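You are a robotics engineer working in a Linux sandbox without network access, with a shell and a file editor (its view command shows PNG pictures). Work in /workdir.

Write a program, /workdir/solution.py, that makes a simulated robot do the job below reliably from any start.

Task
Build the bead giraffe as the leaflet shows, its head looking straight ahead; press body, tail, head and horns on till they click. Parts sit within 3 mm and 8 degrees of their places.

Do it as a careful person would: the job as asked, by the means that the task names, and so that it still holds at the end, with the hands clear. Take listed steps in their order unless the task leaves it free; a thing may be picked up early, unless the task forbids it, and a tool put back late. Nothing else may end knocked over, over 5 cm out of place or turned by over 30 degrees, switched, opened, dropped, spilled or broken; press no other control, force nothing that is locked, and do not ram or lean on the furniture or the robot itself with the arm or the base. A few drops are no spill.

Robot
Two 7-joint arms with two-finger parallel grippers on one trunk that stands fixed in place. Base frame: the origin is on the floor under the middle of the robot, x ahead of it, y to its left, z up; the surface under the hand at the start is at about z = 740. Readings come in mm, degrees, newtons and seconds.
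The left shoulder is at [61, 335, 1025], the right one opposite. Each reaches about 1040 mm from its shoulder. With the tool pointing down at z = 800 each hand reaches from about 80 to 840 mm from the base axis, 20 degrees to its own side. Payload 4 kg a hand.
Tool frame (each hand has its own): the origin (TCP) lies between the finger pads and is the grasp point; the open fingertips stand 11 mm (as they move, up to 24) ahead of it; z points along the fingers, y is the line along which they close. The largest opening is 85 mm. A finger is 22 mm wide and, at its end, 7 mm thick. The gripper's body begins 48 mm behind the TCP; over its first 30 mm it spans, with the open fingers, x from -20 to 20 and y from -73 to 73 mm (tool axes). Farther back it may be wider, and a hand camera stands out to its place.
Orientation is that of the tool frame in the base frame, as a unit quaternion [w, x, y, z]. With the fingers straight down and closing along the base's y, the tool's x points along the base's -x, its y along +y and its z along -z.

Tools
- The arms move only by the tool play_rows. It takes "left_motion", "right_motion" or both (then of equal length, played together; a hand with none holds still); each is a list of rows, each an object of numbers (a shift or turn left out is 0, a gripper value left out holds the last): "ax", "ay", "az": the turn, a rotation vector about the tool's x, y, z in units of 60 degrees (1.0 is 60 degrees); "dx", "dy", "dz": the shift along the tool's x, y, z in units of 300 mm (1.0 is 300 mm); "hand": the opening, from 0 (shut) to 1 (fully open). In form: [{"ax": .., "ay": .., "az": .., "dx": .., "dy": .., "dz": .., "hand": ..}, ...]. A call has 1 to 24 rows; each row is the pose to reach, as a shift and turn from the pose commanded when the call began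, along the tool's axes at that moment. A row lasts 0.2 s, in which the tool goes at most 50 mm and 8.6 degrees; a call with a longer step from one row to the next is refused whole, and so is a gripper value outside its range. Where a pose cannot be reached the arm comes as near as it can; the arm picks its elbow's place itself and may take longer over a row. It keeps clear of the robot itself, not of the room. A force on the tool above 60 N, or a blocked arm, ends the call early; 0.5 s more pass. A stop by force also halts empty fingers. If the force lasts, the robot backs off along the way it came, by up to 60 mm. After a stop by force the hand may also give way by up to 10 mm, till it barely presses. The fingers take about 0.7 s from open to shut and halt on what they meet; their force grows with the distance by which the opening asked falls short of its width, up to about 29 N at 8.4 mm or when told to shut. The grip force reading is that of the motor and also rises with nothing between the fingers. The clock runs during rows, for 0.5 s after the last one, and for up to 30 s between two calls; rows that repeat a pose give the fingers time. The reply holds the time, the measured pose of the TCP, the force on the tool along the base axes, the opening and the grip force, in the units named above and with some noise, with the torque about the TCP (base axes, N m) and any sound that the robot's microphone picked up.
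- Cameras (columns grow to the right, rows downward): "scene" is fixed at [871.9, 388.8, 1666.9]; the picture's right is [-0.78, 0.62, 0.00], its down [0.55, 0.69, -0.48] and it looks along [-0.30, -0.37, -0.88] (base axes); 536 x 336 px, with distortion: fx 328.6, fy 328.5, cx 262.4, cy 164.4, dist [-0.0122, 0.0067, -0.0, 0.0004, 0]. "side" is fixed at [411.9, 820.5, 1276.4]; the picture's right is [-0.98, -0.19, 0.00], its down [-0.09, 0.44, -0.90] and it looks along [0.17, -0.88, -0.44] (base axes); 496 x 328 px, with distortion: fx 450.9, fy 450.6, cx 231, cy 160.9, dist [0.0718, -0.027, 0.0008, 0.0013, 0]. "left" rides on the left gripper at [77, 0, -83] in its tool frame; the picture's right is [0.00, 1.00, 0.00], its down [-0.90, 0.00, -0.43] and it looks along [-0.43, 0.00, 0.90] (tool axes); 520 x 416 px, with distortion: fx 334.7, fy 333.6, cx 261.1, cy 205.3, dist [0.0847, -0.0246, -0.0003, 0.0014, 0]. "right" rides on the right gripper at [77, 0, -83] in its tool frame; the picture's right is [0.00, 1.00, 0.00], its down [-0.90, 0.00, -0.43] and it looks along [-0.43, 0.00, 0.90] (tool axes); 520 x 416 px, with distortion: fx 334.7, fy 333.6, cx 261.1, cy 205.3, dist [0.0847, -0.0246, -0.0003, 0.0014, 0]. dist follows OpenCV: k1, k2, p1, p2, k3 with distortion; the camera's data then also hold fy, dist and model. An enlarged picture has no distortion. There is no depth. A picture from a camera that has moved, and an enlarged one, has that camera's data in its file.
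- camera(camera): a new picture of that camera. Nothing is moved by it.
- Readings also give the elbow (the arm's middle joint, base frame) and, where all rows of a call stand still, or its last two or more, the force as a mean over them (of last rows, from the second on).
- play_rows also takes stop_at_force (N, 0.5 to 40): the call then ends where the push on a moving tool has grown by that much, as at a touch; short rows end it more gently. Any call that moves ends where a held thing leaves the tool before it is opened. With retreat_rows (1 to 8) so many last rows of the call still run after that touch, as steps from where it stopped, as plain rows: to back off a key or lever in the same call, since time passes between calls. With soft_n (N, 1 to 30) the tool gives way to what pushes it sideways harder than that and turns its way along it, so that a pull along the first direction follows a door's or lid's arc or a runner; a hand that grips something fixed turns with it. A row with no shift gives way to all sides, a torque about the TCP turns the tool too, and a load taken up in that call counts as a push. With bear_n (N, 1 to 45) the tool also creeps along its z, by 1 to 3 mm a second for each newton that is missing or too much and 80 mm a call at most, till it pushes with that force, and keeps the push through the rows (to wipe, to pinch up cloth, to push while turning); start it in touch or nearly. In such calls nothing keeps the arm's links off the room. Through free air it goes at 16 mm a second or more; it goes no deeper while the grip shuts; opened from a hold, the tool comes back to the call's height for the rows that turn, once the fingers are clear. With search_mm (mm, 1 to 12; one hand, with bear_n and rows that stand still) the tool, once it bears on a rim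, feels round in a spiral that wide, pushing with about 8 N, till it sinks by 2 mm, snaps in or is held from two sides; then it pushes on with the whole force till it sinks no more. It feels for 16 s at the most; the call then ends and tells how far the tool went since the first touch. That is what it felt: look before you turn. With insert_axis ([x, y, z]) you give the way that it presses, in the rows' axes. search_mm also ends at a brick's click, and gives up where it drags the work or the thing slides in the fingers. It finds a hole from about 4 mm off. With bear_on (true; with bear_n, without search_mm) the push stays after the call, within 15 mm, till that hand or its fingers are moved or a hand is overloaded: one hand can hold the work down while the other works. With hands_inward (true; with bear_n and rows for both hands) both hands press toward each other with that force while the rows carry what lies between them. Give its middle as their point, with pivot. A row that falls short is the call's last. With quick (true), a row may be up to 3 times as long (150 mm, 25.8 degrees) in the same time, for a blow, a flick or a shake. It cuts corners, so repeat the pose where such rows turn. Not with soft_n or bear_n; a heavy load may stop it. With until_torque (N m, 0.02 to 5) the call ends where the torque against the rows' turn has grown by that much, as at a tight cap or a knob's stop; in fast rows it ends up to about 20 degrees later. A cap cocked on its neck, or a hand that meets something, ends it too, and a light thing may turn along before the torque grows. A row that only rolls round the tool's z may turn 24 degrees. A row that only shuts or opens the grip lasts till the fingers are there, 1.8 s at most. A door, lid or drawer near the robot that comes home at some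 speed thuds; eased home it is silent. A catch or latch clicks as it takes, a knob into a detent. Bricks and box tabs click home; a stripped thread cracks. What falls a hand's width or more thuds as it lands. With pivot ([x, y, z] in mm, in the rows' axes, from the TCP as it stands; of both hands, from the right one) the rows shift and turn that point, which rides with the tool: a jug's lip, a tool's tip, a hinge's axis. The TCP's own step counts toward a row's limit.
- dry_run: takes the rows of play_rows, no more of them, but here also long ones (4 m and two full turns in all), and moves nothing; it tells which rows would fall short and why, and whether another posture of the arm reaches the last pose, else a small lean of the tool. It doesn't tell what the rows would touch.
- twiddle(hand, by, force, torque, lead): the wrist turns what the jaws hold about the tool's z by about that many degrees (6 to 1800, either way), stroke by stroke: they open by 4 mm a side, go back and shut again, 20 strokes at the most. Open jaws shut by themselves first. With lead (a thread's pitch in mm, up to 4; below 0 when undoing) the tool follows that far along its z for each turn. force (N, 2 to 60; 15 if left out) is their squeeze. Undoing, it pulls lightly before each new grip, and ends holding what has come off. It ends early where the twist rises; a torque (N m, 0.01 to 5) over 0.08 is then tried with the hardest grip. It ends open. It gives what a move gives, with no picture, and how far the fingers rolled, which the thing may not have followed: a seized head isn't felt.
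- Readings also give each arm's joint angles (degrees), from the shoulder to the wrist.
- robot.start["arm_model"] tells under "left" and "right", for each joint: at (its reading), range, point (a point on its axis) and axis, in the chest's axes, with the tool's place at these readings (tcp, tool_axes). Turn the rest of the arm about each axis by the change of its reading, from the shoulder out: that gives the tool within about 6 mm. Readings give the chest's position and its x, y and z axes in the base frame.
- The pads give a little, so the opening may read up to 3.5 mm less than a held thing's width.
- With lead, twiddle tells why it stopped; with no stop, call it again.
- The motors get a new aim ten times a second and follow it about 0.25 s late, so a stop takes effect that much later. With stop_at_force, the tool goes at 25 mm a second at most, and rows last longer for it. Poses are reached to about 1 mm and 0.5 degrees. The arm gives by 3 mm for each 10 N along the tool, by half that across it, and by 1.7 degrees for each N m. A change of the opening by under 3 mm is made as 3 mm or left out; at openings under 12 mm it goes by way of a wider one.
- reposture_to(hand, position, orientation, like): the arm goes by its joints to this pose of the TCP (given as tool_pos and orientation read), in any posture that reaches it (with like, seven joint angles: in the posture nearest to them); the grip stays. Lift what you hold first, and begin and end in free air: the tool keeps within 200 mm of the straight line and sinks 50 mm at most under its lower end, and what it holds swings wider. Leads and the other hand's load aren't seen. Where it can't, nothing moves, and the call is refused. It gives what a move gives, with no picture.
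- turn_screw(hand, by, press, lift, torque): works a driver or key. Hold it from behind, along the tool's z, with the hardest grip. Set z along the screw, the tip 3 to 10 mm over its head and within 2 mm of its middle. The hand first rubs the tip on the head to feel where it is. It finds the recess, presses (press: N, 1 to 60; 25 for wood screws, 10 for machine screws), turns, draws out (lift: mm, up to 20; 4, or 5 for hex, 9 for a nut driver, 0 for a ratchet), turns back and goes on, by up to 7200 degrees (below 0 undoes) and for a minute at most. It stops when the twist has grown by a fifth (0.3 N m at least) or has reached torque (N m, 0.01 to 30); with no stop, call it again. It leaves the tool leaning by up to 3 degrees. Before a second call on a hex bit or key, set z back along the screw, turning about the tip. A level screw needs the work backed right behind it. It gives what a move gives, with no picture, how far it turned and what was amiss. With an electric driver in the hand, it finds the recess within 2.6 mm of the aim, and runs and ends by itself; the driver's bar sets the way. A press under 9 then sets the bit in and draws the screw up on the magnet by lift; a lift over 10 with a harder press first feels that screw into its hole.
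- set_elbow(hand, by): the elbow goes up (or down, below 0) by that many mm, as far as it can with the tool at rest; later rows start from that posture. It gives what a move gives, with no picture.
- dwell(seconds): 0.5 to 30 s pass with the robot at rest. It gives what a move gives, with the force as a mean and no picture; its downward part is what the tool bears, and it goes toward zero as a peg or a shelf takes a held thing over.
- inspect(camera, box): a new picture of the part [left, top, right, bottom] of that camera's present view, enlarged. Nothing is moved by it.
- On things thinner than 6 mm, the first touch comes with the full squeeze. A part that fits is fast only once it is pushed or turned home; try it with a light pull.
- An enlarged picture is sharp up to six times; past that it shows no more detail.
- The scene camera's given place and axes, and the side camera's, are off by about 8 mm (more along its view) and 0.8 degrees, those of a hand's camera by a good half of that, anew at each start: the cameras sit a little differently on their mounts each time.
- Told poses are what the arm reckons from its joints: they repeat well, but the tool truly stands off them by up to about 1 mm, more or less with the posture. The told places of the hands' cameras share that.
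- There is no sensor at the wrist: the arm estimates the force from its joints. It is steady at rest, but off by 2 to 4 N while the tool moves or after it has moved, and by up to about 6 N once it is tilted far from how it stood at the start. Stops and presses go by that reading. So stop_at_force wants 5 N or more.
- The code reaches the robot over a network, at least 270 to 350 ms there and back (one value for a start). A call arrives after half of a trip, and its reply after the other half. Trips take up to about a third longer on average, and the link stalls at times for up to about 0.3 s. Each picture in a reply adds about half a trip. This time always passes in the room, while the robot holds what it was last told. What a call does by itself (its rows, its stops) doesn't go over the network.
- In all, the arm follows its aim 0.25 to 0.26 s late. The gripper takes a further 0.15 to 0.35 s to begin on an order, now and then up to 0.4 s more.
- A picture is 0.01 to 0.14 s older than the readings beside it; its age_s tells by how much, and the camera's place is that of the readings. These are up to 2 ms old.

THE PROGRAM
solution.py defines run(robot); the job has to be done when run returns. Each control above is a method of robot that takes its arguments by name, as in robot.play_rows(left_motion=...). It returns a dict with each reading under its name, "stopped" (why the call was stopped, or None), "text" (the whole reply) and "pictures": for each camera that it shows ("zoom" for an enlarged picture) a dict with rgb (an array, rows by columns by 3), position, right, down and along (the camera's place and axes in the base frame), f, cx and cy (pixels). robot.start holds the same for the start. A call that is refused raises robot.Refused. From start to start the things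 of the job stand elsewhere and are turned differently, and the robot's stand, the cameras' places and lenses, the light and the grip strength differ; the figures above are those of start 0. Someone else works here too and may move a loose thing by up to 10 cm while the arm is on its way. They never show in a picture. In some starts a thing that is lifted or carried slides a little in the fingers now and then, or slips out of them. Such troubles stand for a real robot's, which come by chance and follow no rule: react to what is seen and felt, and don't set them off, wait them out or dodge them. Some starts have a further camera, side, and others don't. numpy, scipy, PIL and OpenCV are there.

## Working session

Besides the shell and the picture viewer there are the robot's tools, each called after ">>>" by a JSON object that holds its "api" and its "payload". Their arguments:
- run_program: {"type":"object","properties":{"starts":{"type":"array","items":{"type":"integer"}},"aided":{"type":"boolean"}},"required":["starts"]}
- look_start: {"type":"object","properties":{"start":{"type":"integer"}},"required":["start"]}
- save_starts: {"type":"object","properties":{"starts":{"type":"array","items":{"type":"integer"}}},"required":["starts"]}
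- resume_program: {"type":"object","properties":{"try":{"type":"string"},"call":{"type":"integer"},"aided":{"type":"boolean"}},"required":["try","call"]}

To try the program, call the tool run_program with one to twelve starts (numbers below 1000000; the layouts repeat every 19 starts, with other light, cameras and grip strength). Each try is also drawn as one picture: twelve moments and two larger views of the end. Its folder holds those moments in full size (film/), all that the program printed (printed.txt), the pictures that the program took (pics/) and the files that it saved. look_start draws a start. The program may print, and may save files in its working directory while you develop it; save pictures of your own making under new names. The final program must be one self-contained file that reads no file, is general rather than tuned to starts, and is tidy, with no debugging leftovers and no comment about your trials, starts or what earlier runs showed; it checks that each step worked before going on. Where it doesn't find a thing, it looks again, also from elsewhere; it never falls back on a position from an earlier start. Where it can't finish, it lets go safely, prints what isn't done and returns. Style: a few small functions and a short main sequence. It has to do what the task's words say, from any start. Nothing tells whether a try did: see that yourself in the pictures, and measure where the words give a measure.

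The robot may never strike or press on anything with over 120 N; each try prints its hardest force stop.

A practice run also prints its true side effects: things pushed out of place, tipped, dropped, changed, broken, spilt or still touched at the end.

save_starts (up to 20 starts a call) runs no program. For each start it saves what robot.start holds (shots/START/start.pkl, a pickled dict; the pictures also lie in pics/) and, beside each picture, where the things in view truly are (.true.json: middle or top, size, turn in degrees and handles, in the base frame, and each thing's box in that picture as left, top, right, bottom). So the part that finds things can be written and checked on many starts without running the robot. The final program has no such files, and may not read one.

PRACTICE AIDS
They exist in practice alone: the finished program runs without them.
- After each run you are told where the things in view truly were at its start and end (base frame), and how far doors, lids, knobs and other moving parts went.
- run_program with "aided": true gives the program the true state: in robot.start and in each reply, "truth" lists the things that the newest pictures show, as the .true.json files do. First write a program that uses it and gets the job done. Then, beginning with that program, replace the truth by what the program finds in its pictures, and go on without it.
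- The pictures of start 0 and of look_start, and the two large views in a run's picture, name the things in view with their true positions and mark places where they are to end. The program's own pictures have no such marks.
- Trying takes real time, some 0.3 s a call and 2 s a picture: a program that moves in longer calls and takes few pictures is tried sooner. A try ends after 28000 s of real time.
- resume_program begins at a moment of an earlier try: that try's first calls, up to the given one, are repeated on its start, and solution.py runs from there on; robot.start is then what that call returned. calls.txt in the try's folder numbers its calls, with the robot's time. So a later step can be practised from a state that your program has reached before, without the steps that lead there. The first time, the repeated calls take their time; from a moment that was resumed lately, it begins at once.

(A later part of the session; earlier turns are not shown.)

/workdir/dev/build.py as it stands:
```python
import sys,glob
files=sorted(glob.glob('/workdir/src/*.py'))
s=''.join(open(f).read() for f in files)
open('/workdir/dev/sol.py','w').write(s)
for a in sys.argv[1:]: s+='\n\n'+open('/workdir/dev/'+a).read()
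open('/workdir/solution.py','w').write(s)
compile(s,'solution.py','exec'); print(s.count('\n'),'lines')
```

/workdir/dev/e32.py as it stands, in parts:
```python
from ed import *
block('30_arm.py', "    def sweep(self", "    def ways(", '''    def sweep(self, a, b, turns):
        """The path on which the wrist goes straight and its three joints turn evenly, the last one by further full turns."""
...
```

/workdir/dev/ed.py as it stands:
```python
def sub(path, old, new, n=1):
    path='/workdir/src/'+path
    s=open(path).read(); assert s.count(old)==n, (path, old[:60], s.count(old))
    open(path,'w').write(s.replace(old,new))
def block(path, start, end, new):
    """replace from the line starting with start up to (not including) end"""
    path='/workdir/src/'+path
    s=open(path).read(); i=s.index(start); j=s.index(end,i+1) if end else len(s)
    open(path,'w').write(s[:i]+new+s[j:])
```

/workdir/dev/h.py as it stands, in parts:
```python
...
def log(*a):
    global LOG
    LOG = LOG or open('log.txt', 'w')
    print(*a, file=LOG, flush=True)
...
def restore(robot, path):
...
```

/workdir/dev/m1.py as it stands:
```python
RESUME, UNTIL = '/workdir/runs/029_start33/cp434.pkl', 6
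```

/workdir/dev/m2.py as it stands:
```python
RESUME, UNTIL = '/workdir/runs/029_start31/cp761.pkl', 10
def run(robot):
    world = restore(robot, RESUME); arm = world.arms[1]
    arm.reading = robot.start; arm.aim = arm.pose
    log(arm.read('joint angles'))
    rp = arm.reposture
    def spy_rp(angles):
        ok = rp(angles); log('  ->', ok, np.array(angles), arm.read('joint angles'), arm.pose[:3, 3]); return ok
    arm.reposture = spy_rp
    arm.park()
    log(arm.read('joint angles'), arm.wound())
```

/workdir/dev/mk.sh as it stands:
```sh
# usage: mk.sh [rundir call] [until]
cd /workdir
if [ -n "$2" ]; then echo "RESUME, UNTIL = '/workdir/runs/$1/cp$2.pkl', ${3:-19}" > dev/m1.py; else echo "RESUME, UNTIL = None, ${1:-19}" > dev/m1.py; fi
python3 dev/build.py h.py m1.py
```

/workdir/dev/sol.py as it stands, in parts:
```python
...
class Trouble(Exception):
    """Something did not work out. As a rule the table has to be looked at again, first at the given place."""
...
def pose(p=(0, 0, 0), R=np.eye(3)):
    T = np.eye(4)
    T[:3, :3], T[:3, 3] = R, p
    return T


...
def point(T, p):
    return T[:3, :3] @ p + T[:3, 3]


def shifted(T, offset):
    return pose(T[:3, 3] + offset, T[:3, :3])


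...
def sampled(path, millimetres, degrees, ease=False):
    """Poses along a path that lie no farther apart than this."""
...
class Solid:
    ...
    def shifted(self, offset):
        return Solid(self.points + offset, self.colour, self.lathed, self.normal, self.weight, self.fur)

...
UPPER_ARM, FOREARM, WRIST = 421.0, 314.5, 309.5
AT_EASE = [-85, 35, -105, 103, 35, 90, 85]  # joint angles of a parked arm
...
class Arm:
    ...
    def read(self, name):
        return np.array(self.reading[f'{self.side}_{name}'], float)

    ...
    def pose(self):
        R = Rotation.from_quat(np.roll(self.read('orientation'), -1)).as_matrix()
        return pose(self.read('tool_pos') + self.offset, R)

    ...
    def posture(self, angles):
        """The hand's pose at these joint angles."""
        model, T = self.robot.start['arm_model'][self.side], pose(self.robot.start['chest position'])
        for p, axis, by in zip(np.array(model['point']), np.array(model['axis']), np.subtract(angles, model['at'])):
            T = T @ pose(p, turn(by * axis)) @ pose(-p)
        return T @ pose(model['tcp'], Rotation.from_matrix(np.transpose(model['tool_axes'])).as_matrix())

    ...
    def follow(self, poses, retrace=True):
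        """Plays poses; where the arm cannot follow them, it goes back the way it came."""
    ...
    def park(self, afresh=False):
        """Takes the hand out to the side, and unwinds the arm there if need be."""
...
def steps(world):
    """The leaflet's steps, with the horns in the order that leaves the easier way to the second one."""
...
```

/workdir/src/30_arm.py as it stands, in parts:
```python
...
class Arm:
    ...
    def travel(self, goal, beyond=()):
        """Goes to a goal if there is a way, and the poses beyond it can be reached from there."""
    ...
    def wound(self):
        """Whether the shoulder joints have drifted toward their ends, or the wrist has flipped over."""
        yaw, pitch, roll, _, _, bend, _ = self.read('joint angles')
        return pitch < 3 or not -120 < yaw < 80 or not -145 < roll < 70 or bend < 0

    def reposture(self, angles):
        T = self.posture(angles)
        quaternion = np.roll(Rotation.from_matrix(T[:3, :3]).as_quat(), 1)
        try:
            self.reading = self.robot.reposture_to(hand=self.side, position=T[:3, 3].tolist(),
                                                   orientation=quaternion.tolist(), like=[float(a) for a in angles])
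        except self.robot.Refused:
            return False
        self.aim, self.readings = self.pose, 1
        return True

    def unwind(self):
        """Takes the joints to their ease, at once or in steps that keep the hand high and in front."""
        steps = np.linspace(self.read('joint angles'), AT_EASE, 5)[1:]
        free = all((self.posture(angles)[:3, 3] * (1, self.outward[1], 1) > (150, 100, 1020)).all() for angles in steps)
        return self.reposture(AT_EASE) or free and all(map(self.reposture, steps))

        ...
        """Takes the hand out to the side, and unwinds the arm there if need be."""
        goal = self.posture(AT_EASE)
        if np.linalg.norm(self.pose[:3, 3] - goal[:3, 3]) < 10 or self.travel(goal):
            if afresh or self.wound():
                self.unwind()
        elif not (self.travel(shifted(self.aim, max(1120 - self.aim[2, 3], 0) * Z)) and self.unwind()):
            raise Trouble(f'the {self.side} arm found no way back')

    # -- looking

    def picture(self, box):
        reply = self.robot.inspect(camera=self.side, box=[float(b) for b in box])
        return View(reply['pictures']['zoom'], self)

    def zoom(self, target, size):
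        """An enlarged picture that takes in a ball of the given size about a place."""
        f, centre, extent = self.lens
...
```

```bash
cd /workdir/dev && cat > o24.py <<'EOF'
exec(open('sol.py').read()); UNTIL=99; RESUME=None
exec(open('h.py').read())
w=restore(None,'../runs/029_start31/cp761.pkl'); a=w.arms[1]
for q in ([56.2,30.5,112.8,106.8,154.2,-85.2,-8.5],[-95.7,-18.7,-103.0,95.6,161.4,-80.5,-109.9],[-60,-20,-80,103,-170,-85,20],[85,-41,65,106,37,94,76]):
    print(q)
    for s in np.linspace(q,AT_EASE,7):
        T=a.posture(s); print('  ',s,T[:3,3],'wrist',point(T,-WRIST*Z))
EOF
python3 o24.py
```

```text
[56.2, 30.5, 112.8, 106.8, 154.2, -85.2, -8.5]
   [ 56.2  30.5 112.8 106.8 154.2 -85.2  -8.5] [ 340.3 -441.3 1053. ] wrist [ 347.1 -429.5 1362.2]
   [ 32.7  31.2  76.5 106.2 134.3 -56.    7.1] [ 517.8 -478.9  971.4] wrist [ 428.2 -452.9 1266.5]
   [  9.1  32.   40.2 105.5 114.5 -26.8  22.7] [ 639.3 -502.4  928.2] wrist [ 467.9 -464.3 1183. ]
   [-14.4  32.8   3.9 104.9  94.6   2.4  38.2] [ 673.7 -541.9  919. ] wrist [ 480.7 -458.  1146. ]
   [-37.9  33.5 -32.4 104.3  74.7  31.6  53.8] [ 618.2 -560.   923.5] wrist [ 473.8 -446.4 1172.6]
   [-61.5  34.2 -68.7 103.6  54.9  60.8  69.4] [ 502.6 -515.8  962.8] wrist [ 436.1 -440.2 1255.5]
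   [ -85.   35. -105.  103.   35.   90.   85.] [ 342.5 -441.9 1054.9] wrist [ 350.6 -430.2 1364.1]
[-95.7, -18.7, -103.0, 95.6, 161.4, -80.5, -109.9]
   [ -95.7  -18.7 -103.    95.6  161.4  -80.5 -109.9] [ 369.5 -155.7 1058.3] wrist [ 369.2 -156.4 1367.8]
   [ -93.9   -9.7 -103.3   96.8  140.3  -52.1  -77.4] [ 494.9  -59.2 1149.8] wrist [ 358.7 -202.  1388.2]
   [ -92.1   -0.8 -103.7   98.1  119.3  -23.7  -44.9] [ 596.   -90.4 1297.7] wrist [ 351.  -249.5 1400. ]
   [ -90.3    8.2 -104.    99.3   98.2    4.8  -12.5] [ 648.9 -244.1 1364.3] wrist [ 346.5 -297.4 1403.1]
   [ -88.6   17.1 -104.3  100.5   77.1   33.2   20. ] [ 627.7 -406.7 1288.2] wrist [ 345.  -344.3 1397.9]
   [ -86.8   26.1 -104.7  101.8   56.1   61.6   52.5] [ 518.1 -471.6 1140.7] wrist [ 346.5 -389.  1384.7]
   [ -85.   35. -105.  103.   35.   90.   85.] [ 342.5 -441.9 1054.9] wrist [ 350.6 -430.2 1364.1]
[-60, -20, -80, 103, -170, -85, 20]
   [ -60.  -20.  -80.  103. -170.  -85.   20.] [ 301.7 -265.1 1099.7] wrist [ 272.5 -113.4 1367.8]
   [ -64.2  -10.8  -84.2  103.  -135.8  -55.8   30.8] [ 502.2 -316.5 1194.1] wrist [ 304.4 -158.8 1372.4]
   [ -68.3   -1.7  -88.3  103.  -101.7  -26.7   41.7] [ 623.9 -248.1 1289.7] wrist [ 329.1 -207.9 1375. ]
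   [-72.5   7.5 -92.5 103.  -67.5   2.5  52.5] [ 621.2 -136.8 1305.1] wrist [ 346.3 -260.2 1375.7]
   [-76.7  16.7 -96.7 103.  -33.3  31.7  63.3] [ 526.2 -105.2 1223.8] wrist [ 355.8 -315.1 1374.3]
   [ -80.8   25.8 -100.8  103.     0.8   60.8   74.2] [ 419.2 -219.7 1108.4] wrist [ 357.3 -372.1 1370.6]
   [ -85.   35. -105.  103.   35.   90.   85.] [ 342.5 -441.9 1054.9] wrist [ 350.6 -430.2 1364.1]
[85, -41, 65, 106, 37, 94, 76]
   [ 85. -41.  65. 106.  37.  94.  76.] [ 326.9 -471.1 1058.9] wrist [ 329.1 -467.4 1368.4]
   [ 56.7 -28.3  36.7 105.5  36.7  93.3  77.5] [ 303.  -470.3 1150. ] wrist [ 245.8 -378.8 1440.1]
   [ 28.3 -15.7   8.3 105.   36.3  92.7  79. ] [ 304.7 -439.5 1176.9] wrist [ 256.  -272.7 1433.1]
   [  0.   -3.  -20.  104.5  36.   92.   80.5] [ 329.3 -420.9 1141.4] wrist [ 323.3 -225.1 1381. ]
   [-28.3   9.7 -48.3 104.   35.7  91.3  82. ] [ 346.3 -422.4 1078.3] wrist [ 385.2 -249.6 1332.1]
   [-56.7  22.3 -76.7 103.5  35.3  90.7  83.5] [ 348.  -427.9 1037. ] wrist [ 403.1 -326.  1324. ]
   [ -85.   35. -105.  103.   35.   90.   85.] [ 342.5 -441.9 1054.9] wrist [ 350.6 -430.2 1364.1]
```

```bash
cd /workdir/dev && python3 - <<'EOF'
from ed import *
sub('30_arm.py', '''        steps = np.linspace(self.read('joint angles'), AT_EASE, 5)[1:]
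        free = all((self.posture(angles)[:3, 3] * (1, self.outward[1], 1) > (150, 100, 1020)).all() for angles in steps)
''', '''        steps = np.linspace(self.read('joint angles'), AT_EASE, 6)[1:]
        steps[:, 1] *= (0.4, 0.1, 0.1, 0.4, 1)  # the upper arm is raised on the way
        free = all((self.posture(angles)[:3, 3] * (1, self.outward[1], 1) > (150, -100, 1020)).all() for angles in steps)
''')
EOF
cd ..; python3 dev/build.py h.py m2.py
```

```text
1961 lines
```

>>> {"api": "resume_program", "payload": {"try": "031_start31", "call": 775}}

```text
start 31: the program ran to its end; ended at 1485 s after 7 calls; force stops 0; side effects: gi tail is still touched; picture: runs/035_start31/film.png
truly, at the start (base frame, mm): giraffe base middle [484.0, -86.0, 791.0], turned -156.0 degrees; hoof bead middle [612.0, 39.0, 754.0], turned -133.0 degrees; leg bead middle [709.0, 78.0, 768.0], turned -146.0 degrees; hoof bead middle [531.0, 81.0, 754.0], turned 63.0 degrees; leg bead middle [741.0, -9.0, 768.0], turned 138.0 degrees; hoof bead middle [462.0, -188.0, 748.0], turned -77.0 degrees; leg bead middle [639.0, -75.0, 768.0], turned -139.0 degrees; hoof bead middle [352.0, 61.0, 748.0], turned -146.0 degrees; leg bead middle [754.0, 29.0, 768.0], turned -145.0 degrees; neck bead middle [496.0, 28.0, 748.0], turned 2.0 degrees; neck bead middle [521.0, -197.0, 754.0], turned -81.0 degrees; neck bead middle [617.0, -35.0, 754.0], turned -15.0 degrees; neck bead middle [445.0, 63.0, 748.0], turned -102.0 degrees; neck bead middle [656.0, 53.0, 754.0], turned 106.0 degrees; neck bead middle [784.0, -79.0, 754.0], turned -154.0 degrees; giraffe body middle [778.0, -285.0, 773.0], turned 70.0 degrees
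truly, at the end (base frame, mm): giraffe base middle [399.0, -48.0, 787.0], turned -161.0 degrees; hoof bead middle [426.0, -24.0, 768.0], turned 93.0 degrees; leg bead middle [362.0, -40.0, 798.0], turned 71.0 degrees; hoof bead middle [435.0, -51.0, 768.0], turned -32.0 degrees; leg bead middle [435.0, -50.0, 798.0], turned -19.0 degrees; hoof bead middle [362.0, -40.0, 768.0], turned -27.0 degrees; leg bead middle [375.0, -76.0, 798.0], turned 131.0 degrees; hoof bead middle [374.0, -76.0, 768.0], turned -164.0 degrees; leg bead middle [426.0, -24.0, 798.0], turned 130.0 degrees; neck bead middle [496.0, 28.0, 748.0], turned 2.0 degrees; neck bead middle [521.0, -197.0, 754.0], turned -81.0 degrees; neck bead middle [617.0, -35.0, 754.0], turned -15.0 degrees; neck bead middle [445.0, 63.0, 748.0], turned -102.0 degrees; neck bead middle [656.0, 53.0, 754.0], turned 106.0 degrees; neck bead middle [784.0, -79.0, 754.0], turned -154.0 degrees; giraffe body middle [399.0, -48.0, 894.0], turned -161.0 degrees
```

```bash
cd /workdir && cat runs/035_start31/log.txt | cut -c1-200; bash dev/mk.sh
```

```text
[ 39.7  84.8  76.7 118.1  31.8 -66.7 -89.1]
763 t1473 park>travel r 20 [ 565.6 -509.3 1051. ] F [ 2.4  0.  -1.1] o 20.4 J45,55,113,110,105,-66,-69 
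764 t1477 park>travel r 15 [ 340.4 -441.6 1053.1] F [ 0.4 -0.3 -0.7] o 20.4 J56,30,113,107,154,-85,-8 
765 REFUSED reposture_to unwind>spy_rp>reposture it found no way there; nothing moved
  -> False [ -85   35 -105  103   35   90   85] [ 56.2  30.5 112.8 106.8 154.2 -85.2  -8.5] [ 341.3 -442.  1053.1]
766 reposture_to unwind>spy_rp>reposture 
  -> True [ 28.   12.6  69.2 106.  130.4 -50.2  10.2] [ 27.3  12.1  67.8 105.9 131.4 -49.6   9.2] [ 550.5 -481.8 1078.6]
767 reposture_to unwind>spy_rp>reposture 
  -> True [ -0.3   3.2  25.7 105.3 106.5 -15.1  28.9] [  0.6   3.1  26.4 105.6 105.2 -14.7  30.2] [ 638.5 -516.9 1229. ]
768 REFUSED reposture_to unwind>spy_rp>reposture it found no way there; nothing moved
  -> False [-28.5   3.3 -17.9 104.5  82.7  19.9  47.6] [  0.6   3.1  26.4 105.6 105.2 -14.7  30.2] [ 638.5 -516.9 1229. ]
[  0.6   3.1  26.4 105.6 105.2 -14.7  30.2] True
1951 lines
```

```bash
cd /workdir/dev && python3 - <<'EOF'
from ed import *
sub('30_arm.py', "free and all(map(self.reposture, steps))", "free and [self.reposture(angles) for angles in steps][-1]")
EOF
cd ..; python3 dev/build.py h.py m2.py
```

```text
1961 lines
```

>>> {"api": "resume_program", "payload": {"try": "031_start31", "call": 775}}

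```text
start 31: the program ran to its end; ended at 1486 s after 9 calls; force stops 0; side effects: gi tail is still touched; picture: runs/036_start31/film.png
truly, at the start (base frame, mm): giraffe base middle [484.0, -86.0, 791.0], turned -156.0 degrees; hoof bead middle [612.0, 39.0, 754.0], turned -133.0 degrees; leg bead middle [709.0, 78.0, 768.0], turned -146.0 degrees; hoof bead middle [531.0, 81.0, 754.0], turned 63.0 degrees; leg bead middle [741.0, -9.0, 768.0], turned 138.0 degrees; hoof bead middle [462.0, -188.0, 748.0], turned -77.0 degrees; leg bead middle [639.0, -75.0, 768.0], turned -139.0 degrees; hoof bead middle [352.0, 61.0, 748.0], turned -146.0 degrees; leg bead middle [754.0, 29.0, 768.0], turned -145.0 degrees; neck bead middle [496.0, 28.0, 748.0], turned 2.0 degrees; neck bead middle [521.0, -197.0, 754.0], turned -81.0 degrees; neck bead middle [617.0, -35.0, 754.0], turned -15.0 degrees; neck bead middle [445.0, 63.0, 748.0], turned -102.0 degrees; neck bead middle [656.0, 53.0, 754.0], turned 106.0 degrees; neck bead middle [784.0, -79.0, 754.0], turned -154.0 degrees; giraffe body middle [778.0, -285.0, 773.0], turned 70.0 degrees
truly, at the end (base frame, mm): giraffe base middle [399.0, -48.0, 787.0], turned -161.0 degrees; hoof bead middle [426.0, -24.0, 768.0], turned 93.0 degrees; leg bead middle [362.0, -40.0, 798.0], turned 71.0 degrees; hoof bead middle [435.0, -51.0, 768.0], turned -32.0 degrees; leg bead middle [435.0, -50.0, 798.0], turned -19.0 degrees; hoof bead middle [362.0, -40.0, 768.0], turned -27.0 degrees; leg bead middle [375.0, -76.0, 798.0], turned 131.0 degrees; hoof bead middle [374.0, -76.0, 768.0], turned -164.0 degrees; leg bead middle [426.0, -24.0, 798.0], turned 130.0 degrees; neck bead middle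 [496.0, 28.0, 748.0], turned 2.0 degrees; neck bead middle [521.0, -197.0, 754.0], turned -81.0 degrees; neck bead middle [617.0, -35.0, 754.0], turned -15.0 degrees; neck bead middle [445.0, 63.0, 748.0], turned -102.0 degrees; neck bead middle [656.0, 53.0, 754.0], turned 106.0 degrees; neck bead middle [784.0, -79.0, 754.0], turned -154.0 degrees; giraffe body middle [399.0, -48.0, 894.0], turned -161.0 degrees
```

```bash
cd /workdir && cat runs/036_start31/log.txt | cut -c1-200; bash dev/mk.sh
```

```text
[ 39.7  84.8  76.7 118.1  31.8 -66.7 -89.1]
763 t1473 park>travel r 20 [ 565.9 -510.1 1051.7] F [ 2.2 -0.5 -1.2] o 20.4 J45,55,113,110,105,-65,-69 
764 t1477 park>travel r 15 [ 340.2 -441.  1052.9] F [ 0.8 -0.2 -0.5] o 20.4 J56,31,113,107,154,-85,-9 
765 REFUSED reposture_to unwind>spy_rp>reposture it found no way there; nothing moved
  -> False [ -85   35 -105  103   35   90   85] [ 56.2  30.9 113.1 106.9 154.  -85.3  -8.7] [ 341.1 -441.4 1052.9]
766 reposture_to unwind>spy_rp>reposture 
  -> True [ 28.   12.7  69.5 106.1 130.2 -50.2  10. ] [ 27.1  12.3  67.9 105.9 131.2 -49.7   9.1] [ 550.  -483.2 1078. ]
767 reposture_to unwind>spy_rp>reposture 
  -> True [ -0.3   3.3  25.9 105.3 106.4 -15.2  28.8] [  0.3   3.2  26.3 105.5 105.4 -14.9  29.8] [ 638.8 -518.1 1228.6]
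768 REFUSED reposture_to unwind>spy_rp>reposture it found no way there; nothing moved
  -> False [-28.5   3.3 -17.8 104.6  82.6  19.9  47.5] [  0.3   3.2  26.3 105.5 105.4 -14.9  29.8] [ 638.8 -518.1 1228.6]
769 REFUSED reposture_to unwind>spy_rp>reposture it found no way there; nothing moved
  -> False [-56.8  13.7 -61.4 103.8  58.8  54.9  66.3] [  0.3   3.2  26.3 105.5 105.4 -14.9  29.8] [ 638.8 -518.1 1228.6]
770 REFUSED reposture_to unwind>spy_rp>reposture it found no way there; nothing moved
  -> False [ -85.   35. -105.  103.   35.   90.   85.] [  0.3   3.2  26.3 105.5 105.4 -14.9  29.8] [ 638.8 -518.1 1228.6]
[  0.3   3.2  26.3 105.5 105.4 -14.9  29.8] True
1951 lines
```

```bash
cd /workdir && cat > dev/m2.py <<'EOF'
RESUME, UNTIL = '/workdir/runs/029_start31/cp761.pkl', 10
def run(robot):
    world = restore(robot, RESUME); arm = world.arms[1]
    arm.reading = robot.start; arm.aim = arm.pose
    rp = arm.reposture
    def spy_rp(angles):
        ok = rp(angles); log('  ->', ok, np.array(angles), arm.read('joint angles'), arm.pose[:3, 3], arm.reading['text'][-100:] if ok else ''); return ok
    arm.reposture = spy_rp
    arm.park()
    q = arm.read('joint angles')
    for d in ((0,0,0,0,0,10,0),(0,0,0,0,0,20,0),(0,0,0,0,0,40,0),(0,0,0,0,-30,0,0),(-30,0,-30,0,0,0,0)):
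        spy_rp(q + d)
    q = arm.read('joint angles')
    if q[5] < 0:
        arm.follow([arm.posture(q * (1,1,1,1,1,0,1) + b * np.eye(7)[5]) for b in np.arange(q[5], 45, 6)])
    spy_rp(AT_EASE)
    arm.park()
EOF
python3 dev/build.py h.py m2.py
```

```text
1967 lines
```

>>> {"api": "resume_program", "payload": {"try": "031_start31", "call": 775}}

```text
start 31: the program ran to its end; ended at 1505 s after 16 calls; force stops 0; side effects: gi tail is still touched; picture: runs/037_start31/film.png
truly, at the start (base frame, mm): giraffe base middle [484.0, -86.0, 791.0], turned -156.0 degrees; hoof bead middle [612.0, 39.0, 754.0], turned -133.0 degrees; leg bead middle [709.0, 78.0, 768.0], turned -146.0 degrees; hoof bead middle [531.0, 81.0, 754.0], turned 63.0 degrees; leg bead middle [741.0, -9.0, 768.0], turned 138.0 degrees; hoof bead middle [462.0, -188.0, 748.0], turned -77.0 degrees; leg bead middle [639.0, -75.0, 768.0], turned -139.0 degrees; hoof bead middle [352.0, 61.0, 748.0], turned -146.0 degrees; leg bead middle [754.0, 29.0, 768.0], turned -145.0 degrees; neck bead middle [496.0, 28.0, 748.0], turned 2.0 degrees; neck bead middle [521.0, -197.0, 754.0], turned -81.0 degrees; neck bead middle [617.0, -35.0, 754.0], turned -15.0 degrees; neck bead middle [445.0, 63.0, 748.0], turned -102.0 degrees; neck bead middle [656.0, 53.0, 754.0], turned 106.0 degrees; neck bead middle [784.0, -79.0, 754.0], turned -154.0 degrees; giraffe body middle [778.0, -285.0, 773.0], turned 70.0 degrees
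truly, at the end (base frame, mm): giraffe base middle [399.0, -48.0, 787.0], turned -161.0 degrees; hoof bead middle [426.0, -24.0, 768.0], turned 93.0 degrees; leg bead middle [362.0, -40.0, 798.0], turned 71.0 degrees; hoof bead middle [435.0, -51.0, 768.0], turned -32.0 degrees; leg bead middle [435.0, -50.0, 798.0], turned -19.0 degrees; hoof bead middle [362.0, -40.0, 768.0], turned -27.0 degrees; leg bead middle [375.0, -76.0, 798.0], turned 131.0 degrees; hoof bead middle [374.0, -76.0, 768.0], turned -164.0 degrees; leg bead middle [426.0, -24.0, 798.0], turned 130.0 degrees; neck bead middle [496.0, 28.0, 748.0], turned 2.0 degrees; neck bead middle [521.0, -197.0, 754.0], turned -81.0 degrees; neck bead middle [617.0, -35.0, 754.0], turned -15.0 degrees; neck bead middle [445.0, 63.0, 748.0], turned -102.0 degrees; neck bead middle [656.0, 53.0, 754.0], turned 106.0 degrees; neck bead middle [784.0, -79.0, 754.0], turned -154.0 degrees; giraffe body middle [399.0, -48.0, 894.0], turned -161.0 degrees
```

```bash
cd /workdir && cat runs/037_start31/log.txt | grep -v REFUSED | tail -n +9 | cut -c1-200; bash dev/mk.sh
```

```text
stops so far: 1, the hardest at 69 N
  -> False [-28.6   3.3 -17.8 104.6  82.5  19.8  47.7] [  3.1   3.2  29.3 105.5 106.1 -15.2  29.2] [ 638.7 -518.6 1228.5] 
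  -> False [-56.8  13.7 -61.4 103.8  58.8  54.9  66.4] [  3.1   3.2  29.3 105.5 106.1 -15.2  29.2] [ 638.7 -518.6 1228.5] 
  -> False [ -85.   35. -105.  103.   35.   90.   85.] [  3.1   3.2  29.3 105.5 106.1 -15.2  29.2] [ 638.7 -518.6 1228.5] 
771 reposture_to spy_rp>reposture 
  -> True [  3.1   3.2  29.3 105.5 106.1  -5.2  29.2] [  2.7   3.2  29.2 105.6 102.8  -5.6  32.5] [ 628.2 -569.6 1240.6] chest axes: [[1.0, 0.0, 0.0], [0.0, 1.0, 0.0], [0.0, 0.0, 1.0]]
stops so far: 1, the hardest at 69 N
772 reposture_to spy_rp>reposture 
  -> True [  3.1   3.2  29.3 105.5 106.1   4.8  29.2] [  3.6   3.2  29.9 105.7 108.7   4.7  26.6] [ 609.7 -617.9 1255.7] chest axes: [[1.0, 0.0, 0.0], [0.0, 1.0, 0.0], [0.0, 0.0, 1.0]]
stops so far: 1, the hardest at 69 N
773 reposture_to spy_rp>reposture 
  -> True [  3.1   3.2  29.3 105.5 106.1  24.8  29.2] [  4.3   3.2  30.5 105.7 106.7  24.8  28.3] [ 551.  -699.  1294.3] chest axes: [[1.0, 0.0, 0.0], [0.0, 1.0, 0.0], [0.0, 0.0, 1.0]]
stops so far: 1, the hardest at 69 N
  -> False [  3.1   3.2  29.3 105.5  76.1 -15.2  29.2] [  4.3   3.2  30.5 105.7 106.7  24.8  28.3] [ 551.  -699.  1294.3] 
775 reposture_to spy_rp>reposture 
  -> True [-26.9   3.2  -0.7 105.5 106.1 -15.2  29.2] [-24.4   3.1   2.  105.6 105.4 -15.5  29.9] [ 631.1 -523.  1227.1] chest axes: [[1.0, 0.0, 0.0], [0.0, 1.0, 0.0], [0.0, 0.0, 1.0]]
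stops so far: 1, the hardest at 69 N
776 t1498  r 12 [ 457.7 -759.  1327.6] F [ 2.4  1.4 -0.9] o 20.4 J-21,3,6,106,105,44,30 
777 reposture_to spy_rp>reposture 
  -> True [ -85   35 -105  103   35   90   85] [ -85.    34.8 -104.7  103.1   34.8   89.8   85.1] [ 343.2 -442.2 1054.2] chest axes: [[1.0, 0.0, 0.0], [0.0, 1.0, 0.0], [0.0, 0.0, 1.0]]
stops so far: 1, the hardest at 69 N
1951 lines
```

```bash
cd /workdir/dev && python3 - <<'EOF'
from ed import *
block('30_arm.py', "    def reposture(self", "    # -- looking", '''    def unflip(self):
        """Bends a wrist that has flipped over back through its straight position."""
        angles = self.read('joint angles')
        self.follow(sampled(lambda share: self.posture(angles + share * (50 - angles[5]) * np.eye(7)[5]), 44, 7.6, ease=True))

    def park(self, afresh=False):
        """Takes the hand out to the side, and unwinds the arm there if need be."""
        goal = self.posture(AT_EASE)
        there = np.linalg.norm(self.pose[:3, 3] - goal[:3, 3]) < 10 or self.travel(goal)
        if not there and not self.travel(shifted(self.aim, max(1120 - self.aim[2, 3], 0) * Z)):
            raise Trouble(f'the {self.side} arm found no way back')
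        if there and self.read('joint angles')[5] < 0:
            self.unflip()
            there, afresh = self.travel(goal), True
        if afresh or not there or self.wound():
            try:
                self.reading = self.robot.reposture_to(
                    hand=self.side, position=goal[:3, 3].tolist(), like=AT_EASE,
                    orientation=np.roll(Rotation.from_matrix(goal[:3, :3]).as_quat(), 1).tolist())
            except self.robot.Refused as refusal:
                if not there:
                    raise Trouble(f'the {self.side} arm found no way back: {refusal}')
            self.aim, self.readings = self.pose, 1

''')
EOF
cd ..; cat > dev/m2.py <<'EOF'
RESUME, UNTIL = '/workdir/runs/029_start31/cp761.pkl', 10
def run(robot):
    world = restore(robot, RESUME); arm = world.arms[1]
    arm.reading = robot.start; arm.aim = arm.pose
    arm.park()
    log(arm.read('joint angles'), arm.wound())
EOF
python3 dev/build.py h.py m2.py
```

```text
1953 lines
```

>>> {"api": "resume_program", "payload": {"try": "031_start31", "call": 775}}

```text
start 31: the program ran to its end; ended at 1497 s after 7 calls; force stops 0; side effects: gi tail is still touched; picture: runs/038_start31/film.png
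truly, at the start (base frame, mm): giraffe base middle [484.0, -86.0, 791.0], turned -156.0 degrees; hoof bead middle [612.0, 39.0, 754.0], turned -133.0 degrees; leg bead middle [709.0, 78.0, 768.0], turned -146.0 degrees; hoof bead middle [531.0, 81.0, 754.0], turned 63.0 degrees; leg bead middle [741.0, -9.0, 768.0], turned 138.0 degrees; hoof bead middle [462.0, -188.0, 748.0], turned -77.0 degrees; leg bead middle [639.0, -75.0, 768.0], turned -139.0 degrees; hoof bead middle [352.0, 61.0, 748.0], turned -146.0 degrees; leg bead middle [754.0, 29.0, 768.0], turned -145.0 degrees; neck bead middle [496.0, 28.0, 748.0], turned 2.0 degrees; neck bead middle [521.0, -197.0, 754.0], turned -81.0 degrees; neck bead middle [617.0, -35.0, 754.0], turned -15.0 degrees; neck bead middle [445.0, 63.0, 748.0], turned -102.0 degrees; neck bead middle [656.0, 53.0, 754.0], turned 106.0 degrees; neck bead middle [784.0, -79.0, 754.0], turned -154.0 degrees; giraffe body middle [778.0, -285.0, 773.0], turned 70.0 degrees
truly, at the end (base frame, mm): giraffe base middle [399.0, -48.0, 787.0], turned -161.0 degrees; hoof bead middle [426.0, -24.0, 768.0], turned 93.0 degrees; leg bead middle [362.0, -40.0, 798.0], turned 71.0 degrees; hoof bead middle [435.0, -51.0, 768.0], turned -32.0 degrees; leg bead middle [435.0, -50.0, 798.0], turned -19.0 degrees; hoof bead middle [362.0, -40.0, 768.0], turned -27.0 degrees; leg bead middle [375.0, -76.0, 798.0], turned 131.0 degrees; hoof bead middle [374.0, -76.0, 768.0], turned -164.0 degrees; leg bead middle [426.0, -24.0, 798.0], turned 130.0 degrees; neck bead middle [496.0, 28.0, 748.0], turned 2.0 degrees; neck bead middle [521.0, -197.0, 754.0], turned -81.0 degrees; neck bead middle [617.0, -35.0, 754.0], turned -15.0 degrees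; neck bead middle [445.0, 63.0, 748.0], turned -102.0 degrees; neck bead middle [656.0, 53.0, 754.0], turned 106.0 degrees; neck bead middle [784.0, -79.0, 754.0], turned -154.0 degrees; giraffe body middle [399.0, -48.0, 894.0], turned -161.0 degrees
```

```bash
cd /workdir && cat runs/038_start31/log.txt | cut -c1-200; bash dev/mk.sh; cat dev/sm.sh
```

```text
763 t1474 park>travel r 20 [ 565.7 -509.8 1051.1] F [ 1.4  0.  -1.1] o 20.4 J45,55,113,110,105,-65,-69 
764 t1477 park>travel r 15 [ 340.6 -441.6 1052.7] F [ 1.1 -1.   0.1] o 20.4 J56,31,113,107,154,-85,-8 
765 t1483 park>unflip r 20 [ 452.5 -622.5 1575.2] F [ 2.2  2.  -1.1] o 20.4 J61,24,111,108,152,53,1 
766 t1484 park>unflip r 2 [ 453.1 -613.3 1586.8] F [ 1.9  3.4 -1.1] o 20.4 J61,25,111,107,152,53,1 
767 dry park>travel>in_reach right hand would fall short: row 6, 7, 8, 9, 10, 11, 12 (row 6: joint 6 at its end (1 is at the shoulder); short by 69.0 mm and 24.0 degrees; another posture of the arm re
768 reposture_to park 
[ -85.    34.9 -104.7  102.8   34.8   90.    85.3] False
1948 lines
# usage: sm.sh runprefix
for d in /workdir/runs/$1_*; do echo "== $(basename $d) $(grep END $d/log.txt) snaps $(grep -c 'heard.*snap' $d/log.txt) other: $(grep -o 'heard:[^|;]*' $d/log.txt | grep -v snap | sort | uniq -c | tr -s ' \n' ' ')"
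grep -E "TROUBLE|^HEAD|REFUSED|Error" $d/log.txt | sed 's/^[0-9]* REFUSED/REFUSED/' | cut -c1-150 | uniq -c | tr -s ' '
grep ^depth $d/log.txt | awk '$NF<8 || $2=="horn" || $2=="tail" {printf "%s%s%s%s ", $2,$3,$4,$NF}'; echo
grep "fit seen" $d/log.txt | awk '{split($3,a,"["); if ($NF<0.45) printf "%s %s; ", a[1], $NF}'; echo
done
```

```bash
cd /workdir; ls; wc -l src/* solution.py
```

```text
data
dev
pics
runs
shots
solution.py
src
src_025
src_029
start0
v
    98 src/10_geometry.py
   193 src/20_shapes.py
   309 src/30_arm.py
   235 src/40_vision.py
   154 src/50_search.py
   170 src/60_world.py
   205 src/70_plan.py
   279 src/80_skills.py
   152 src/90_main.py
  1948 solution.py
  3743 total
```

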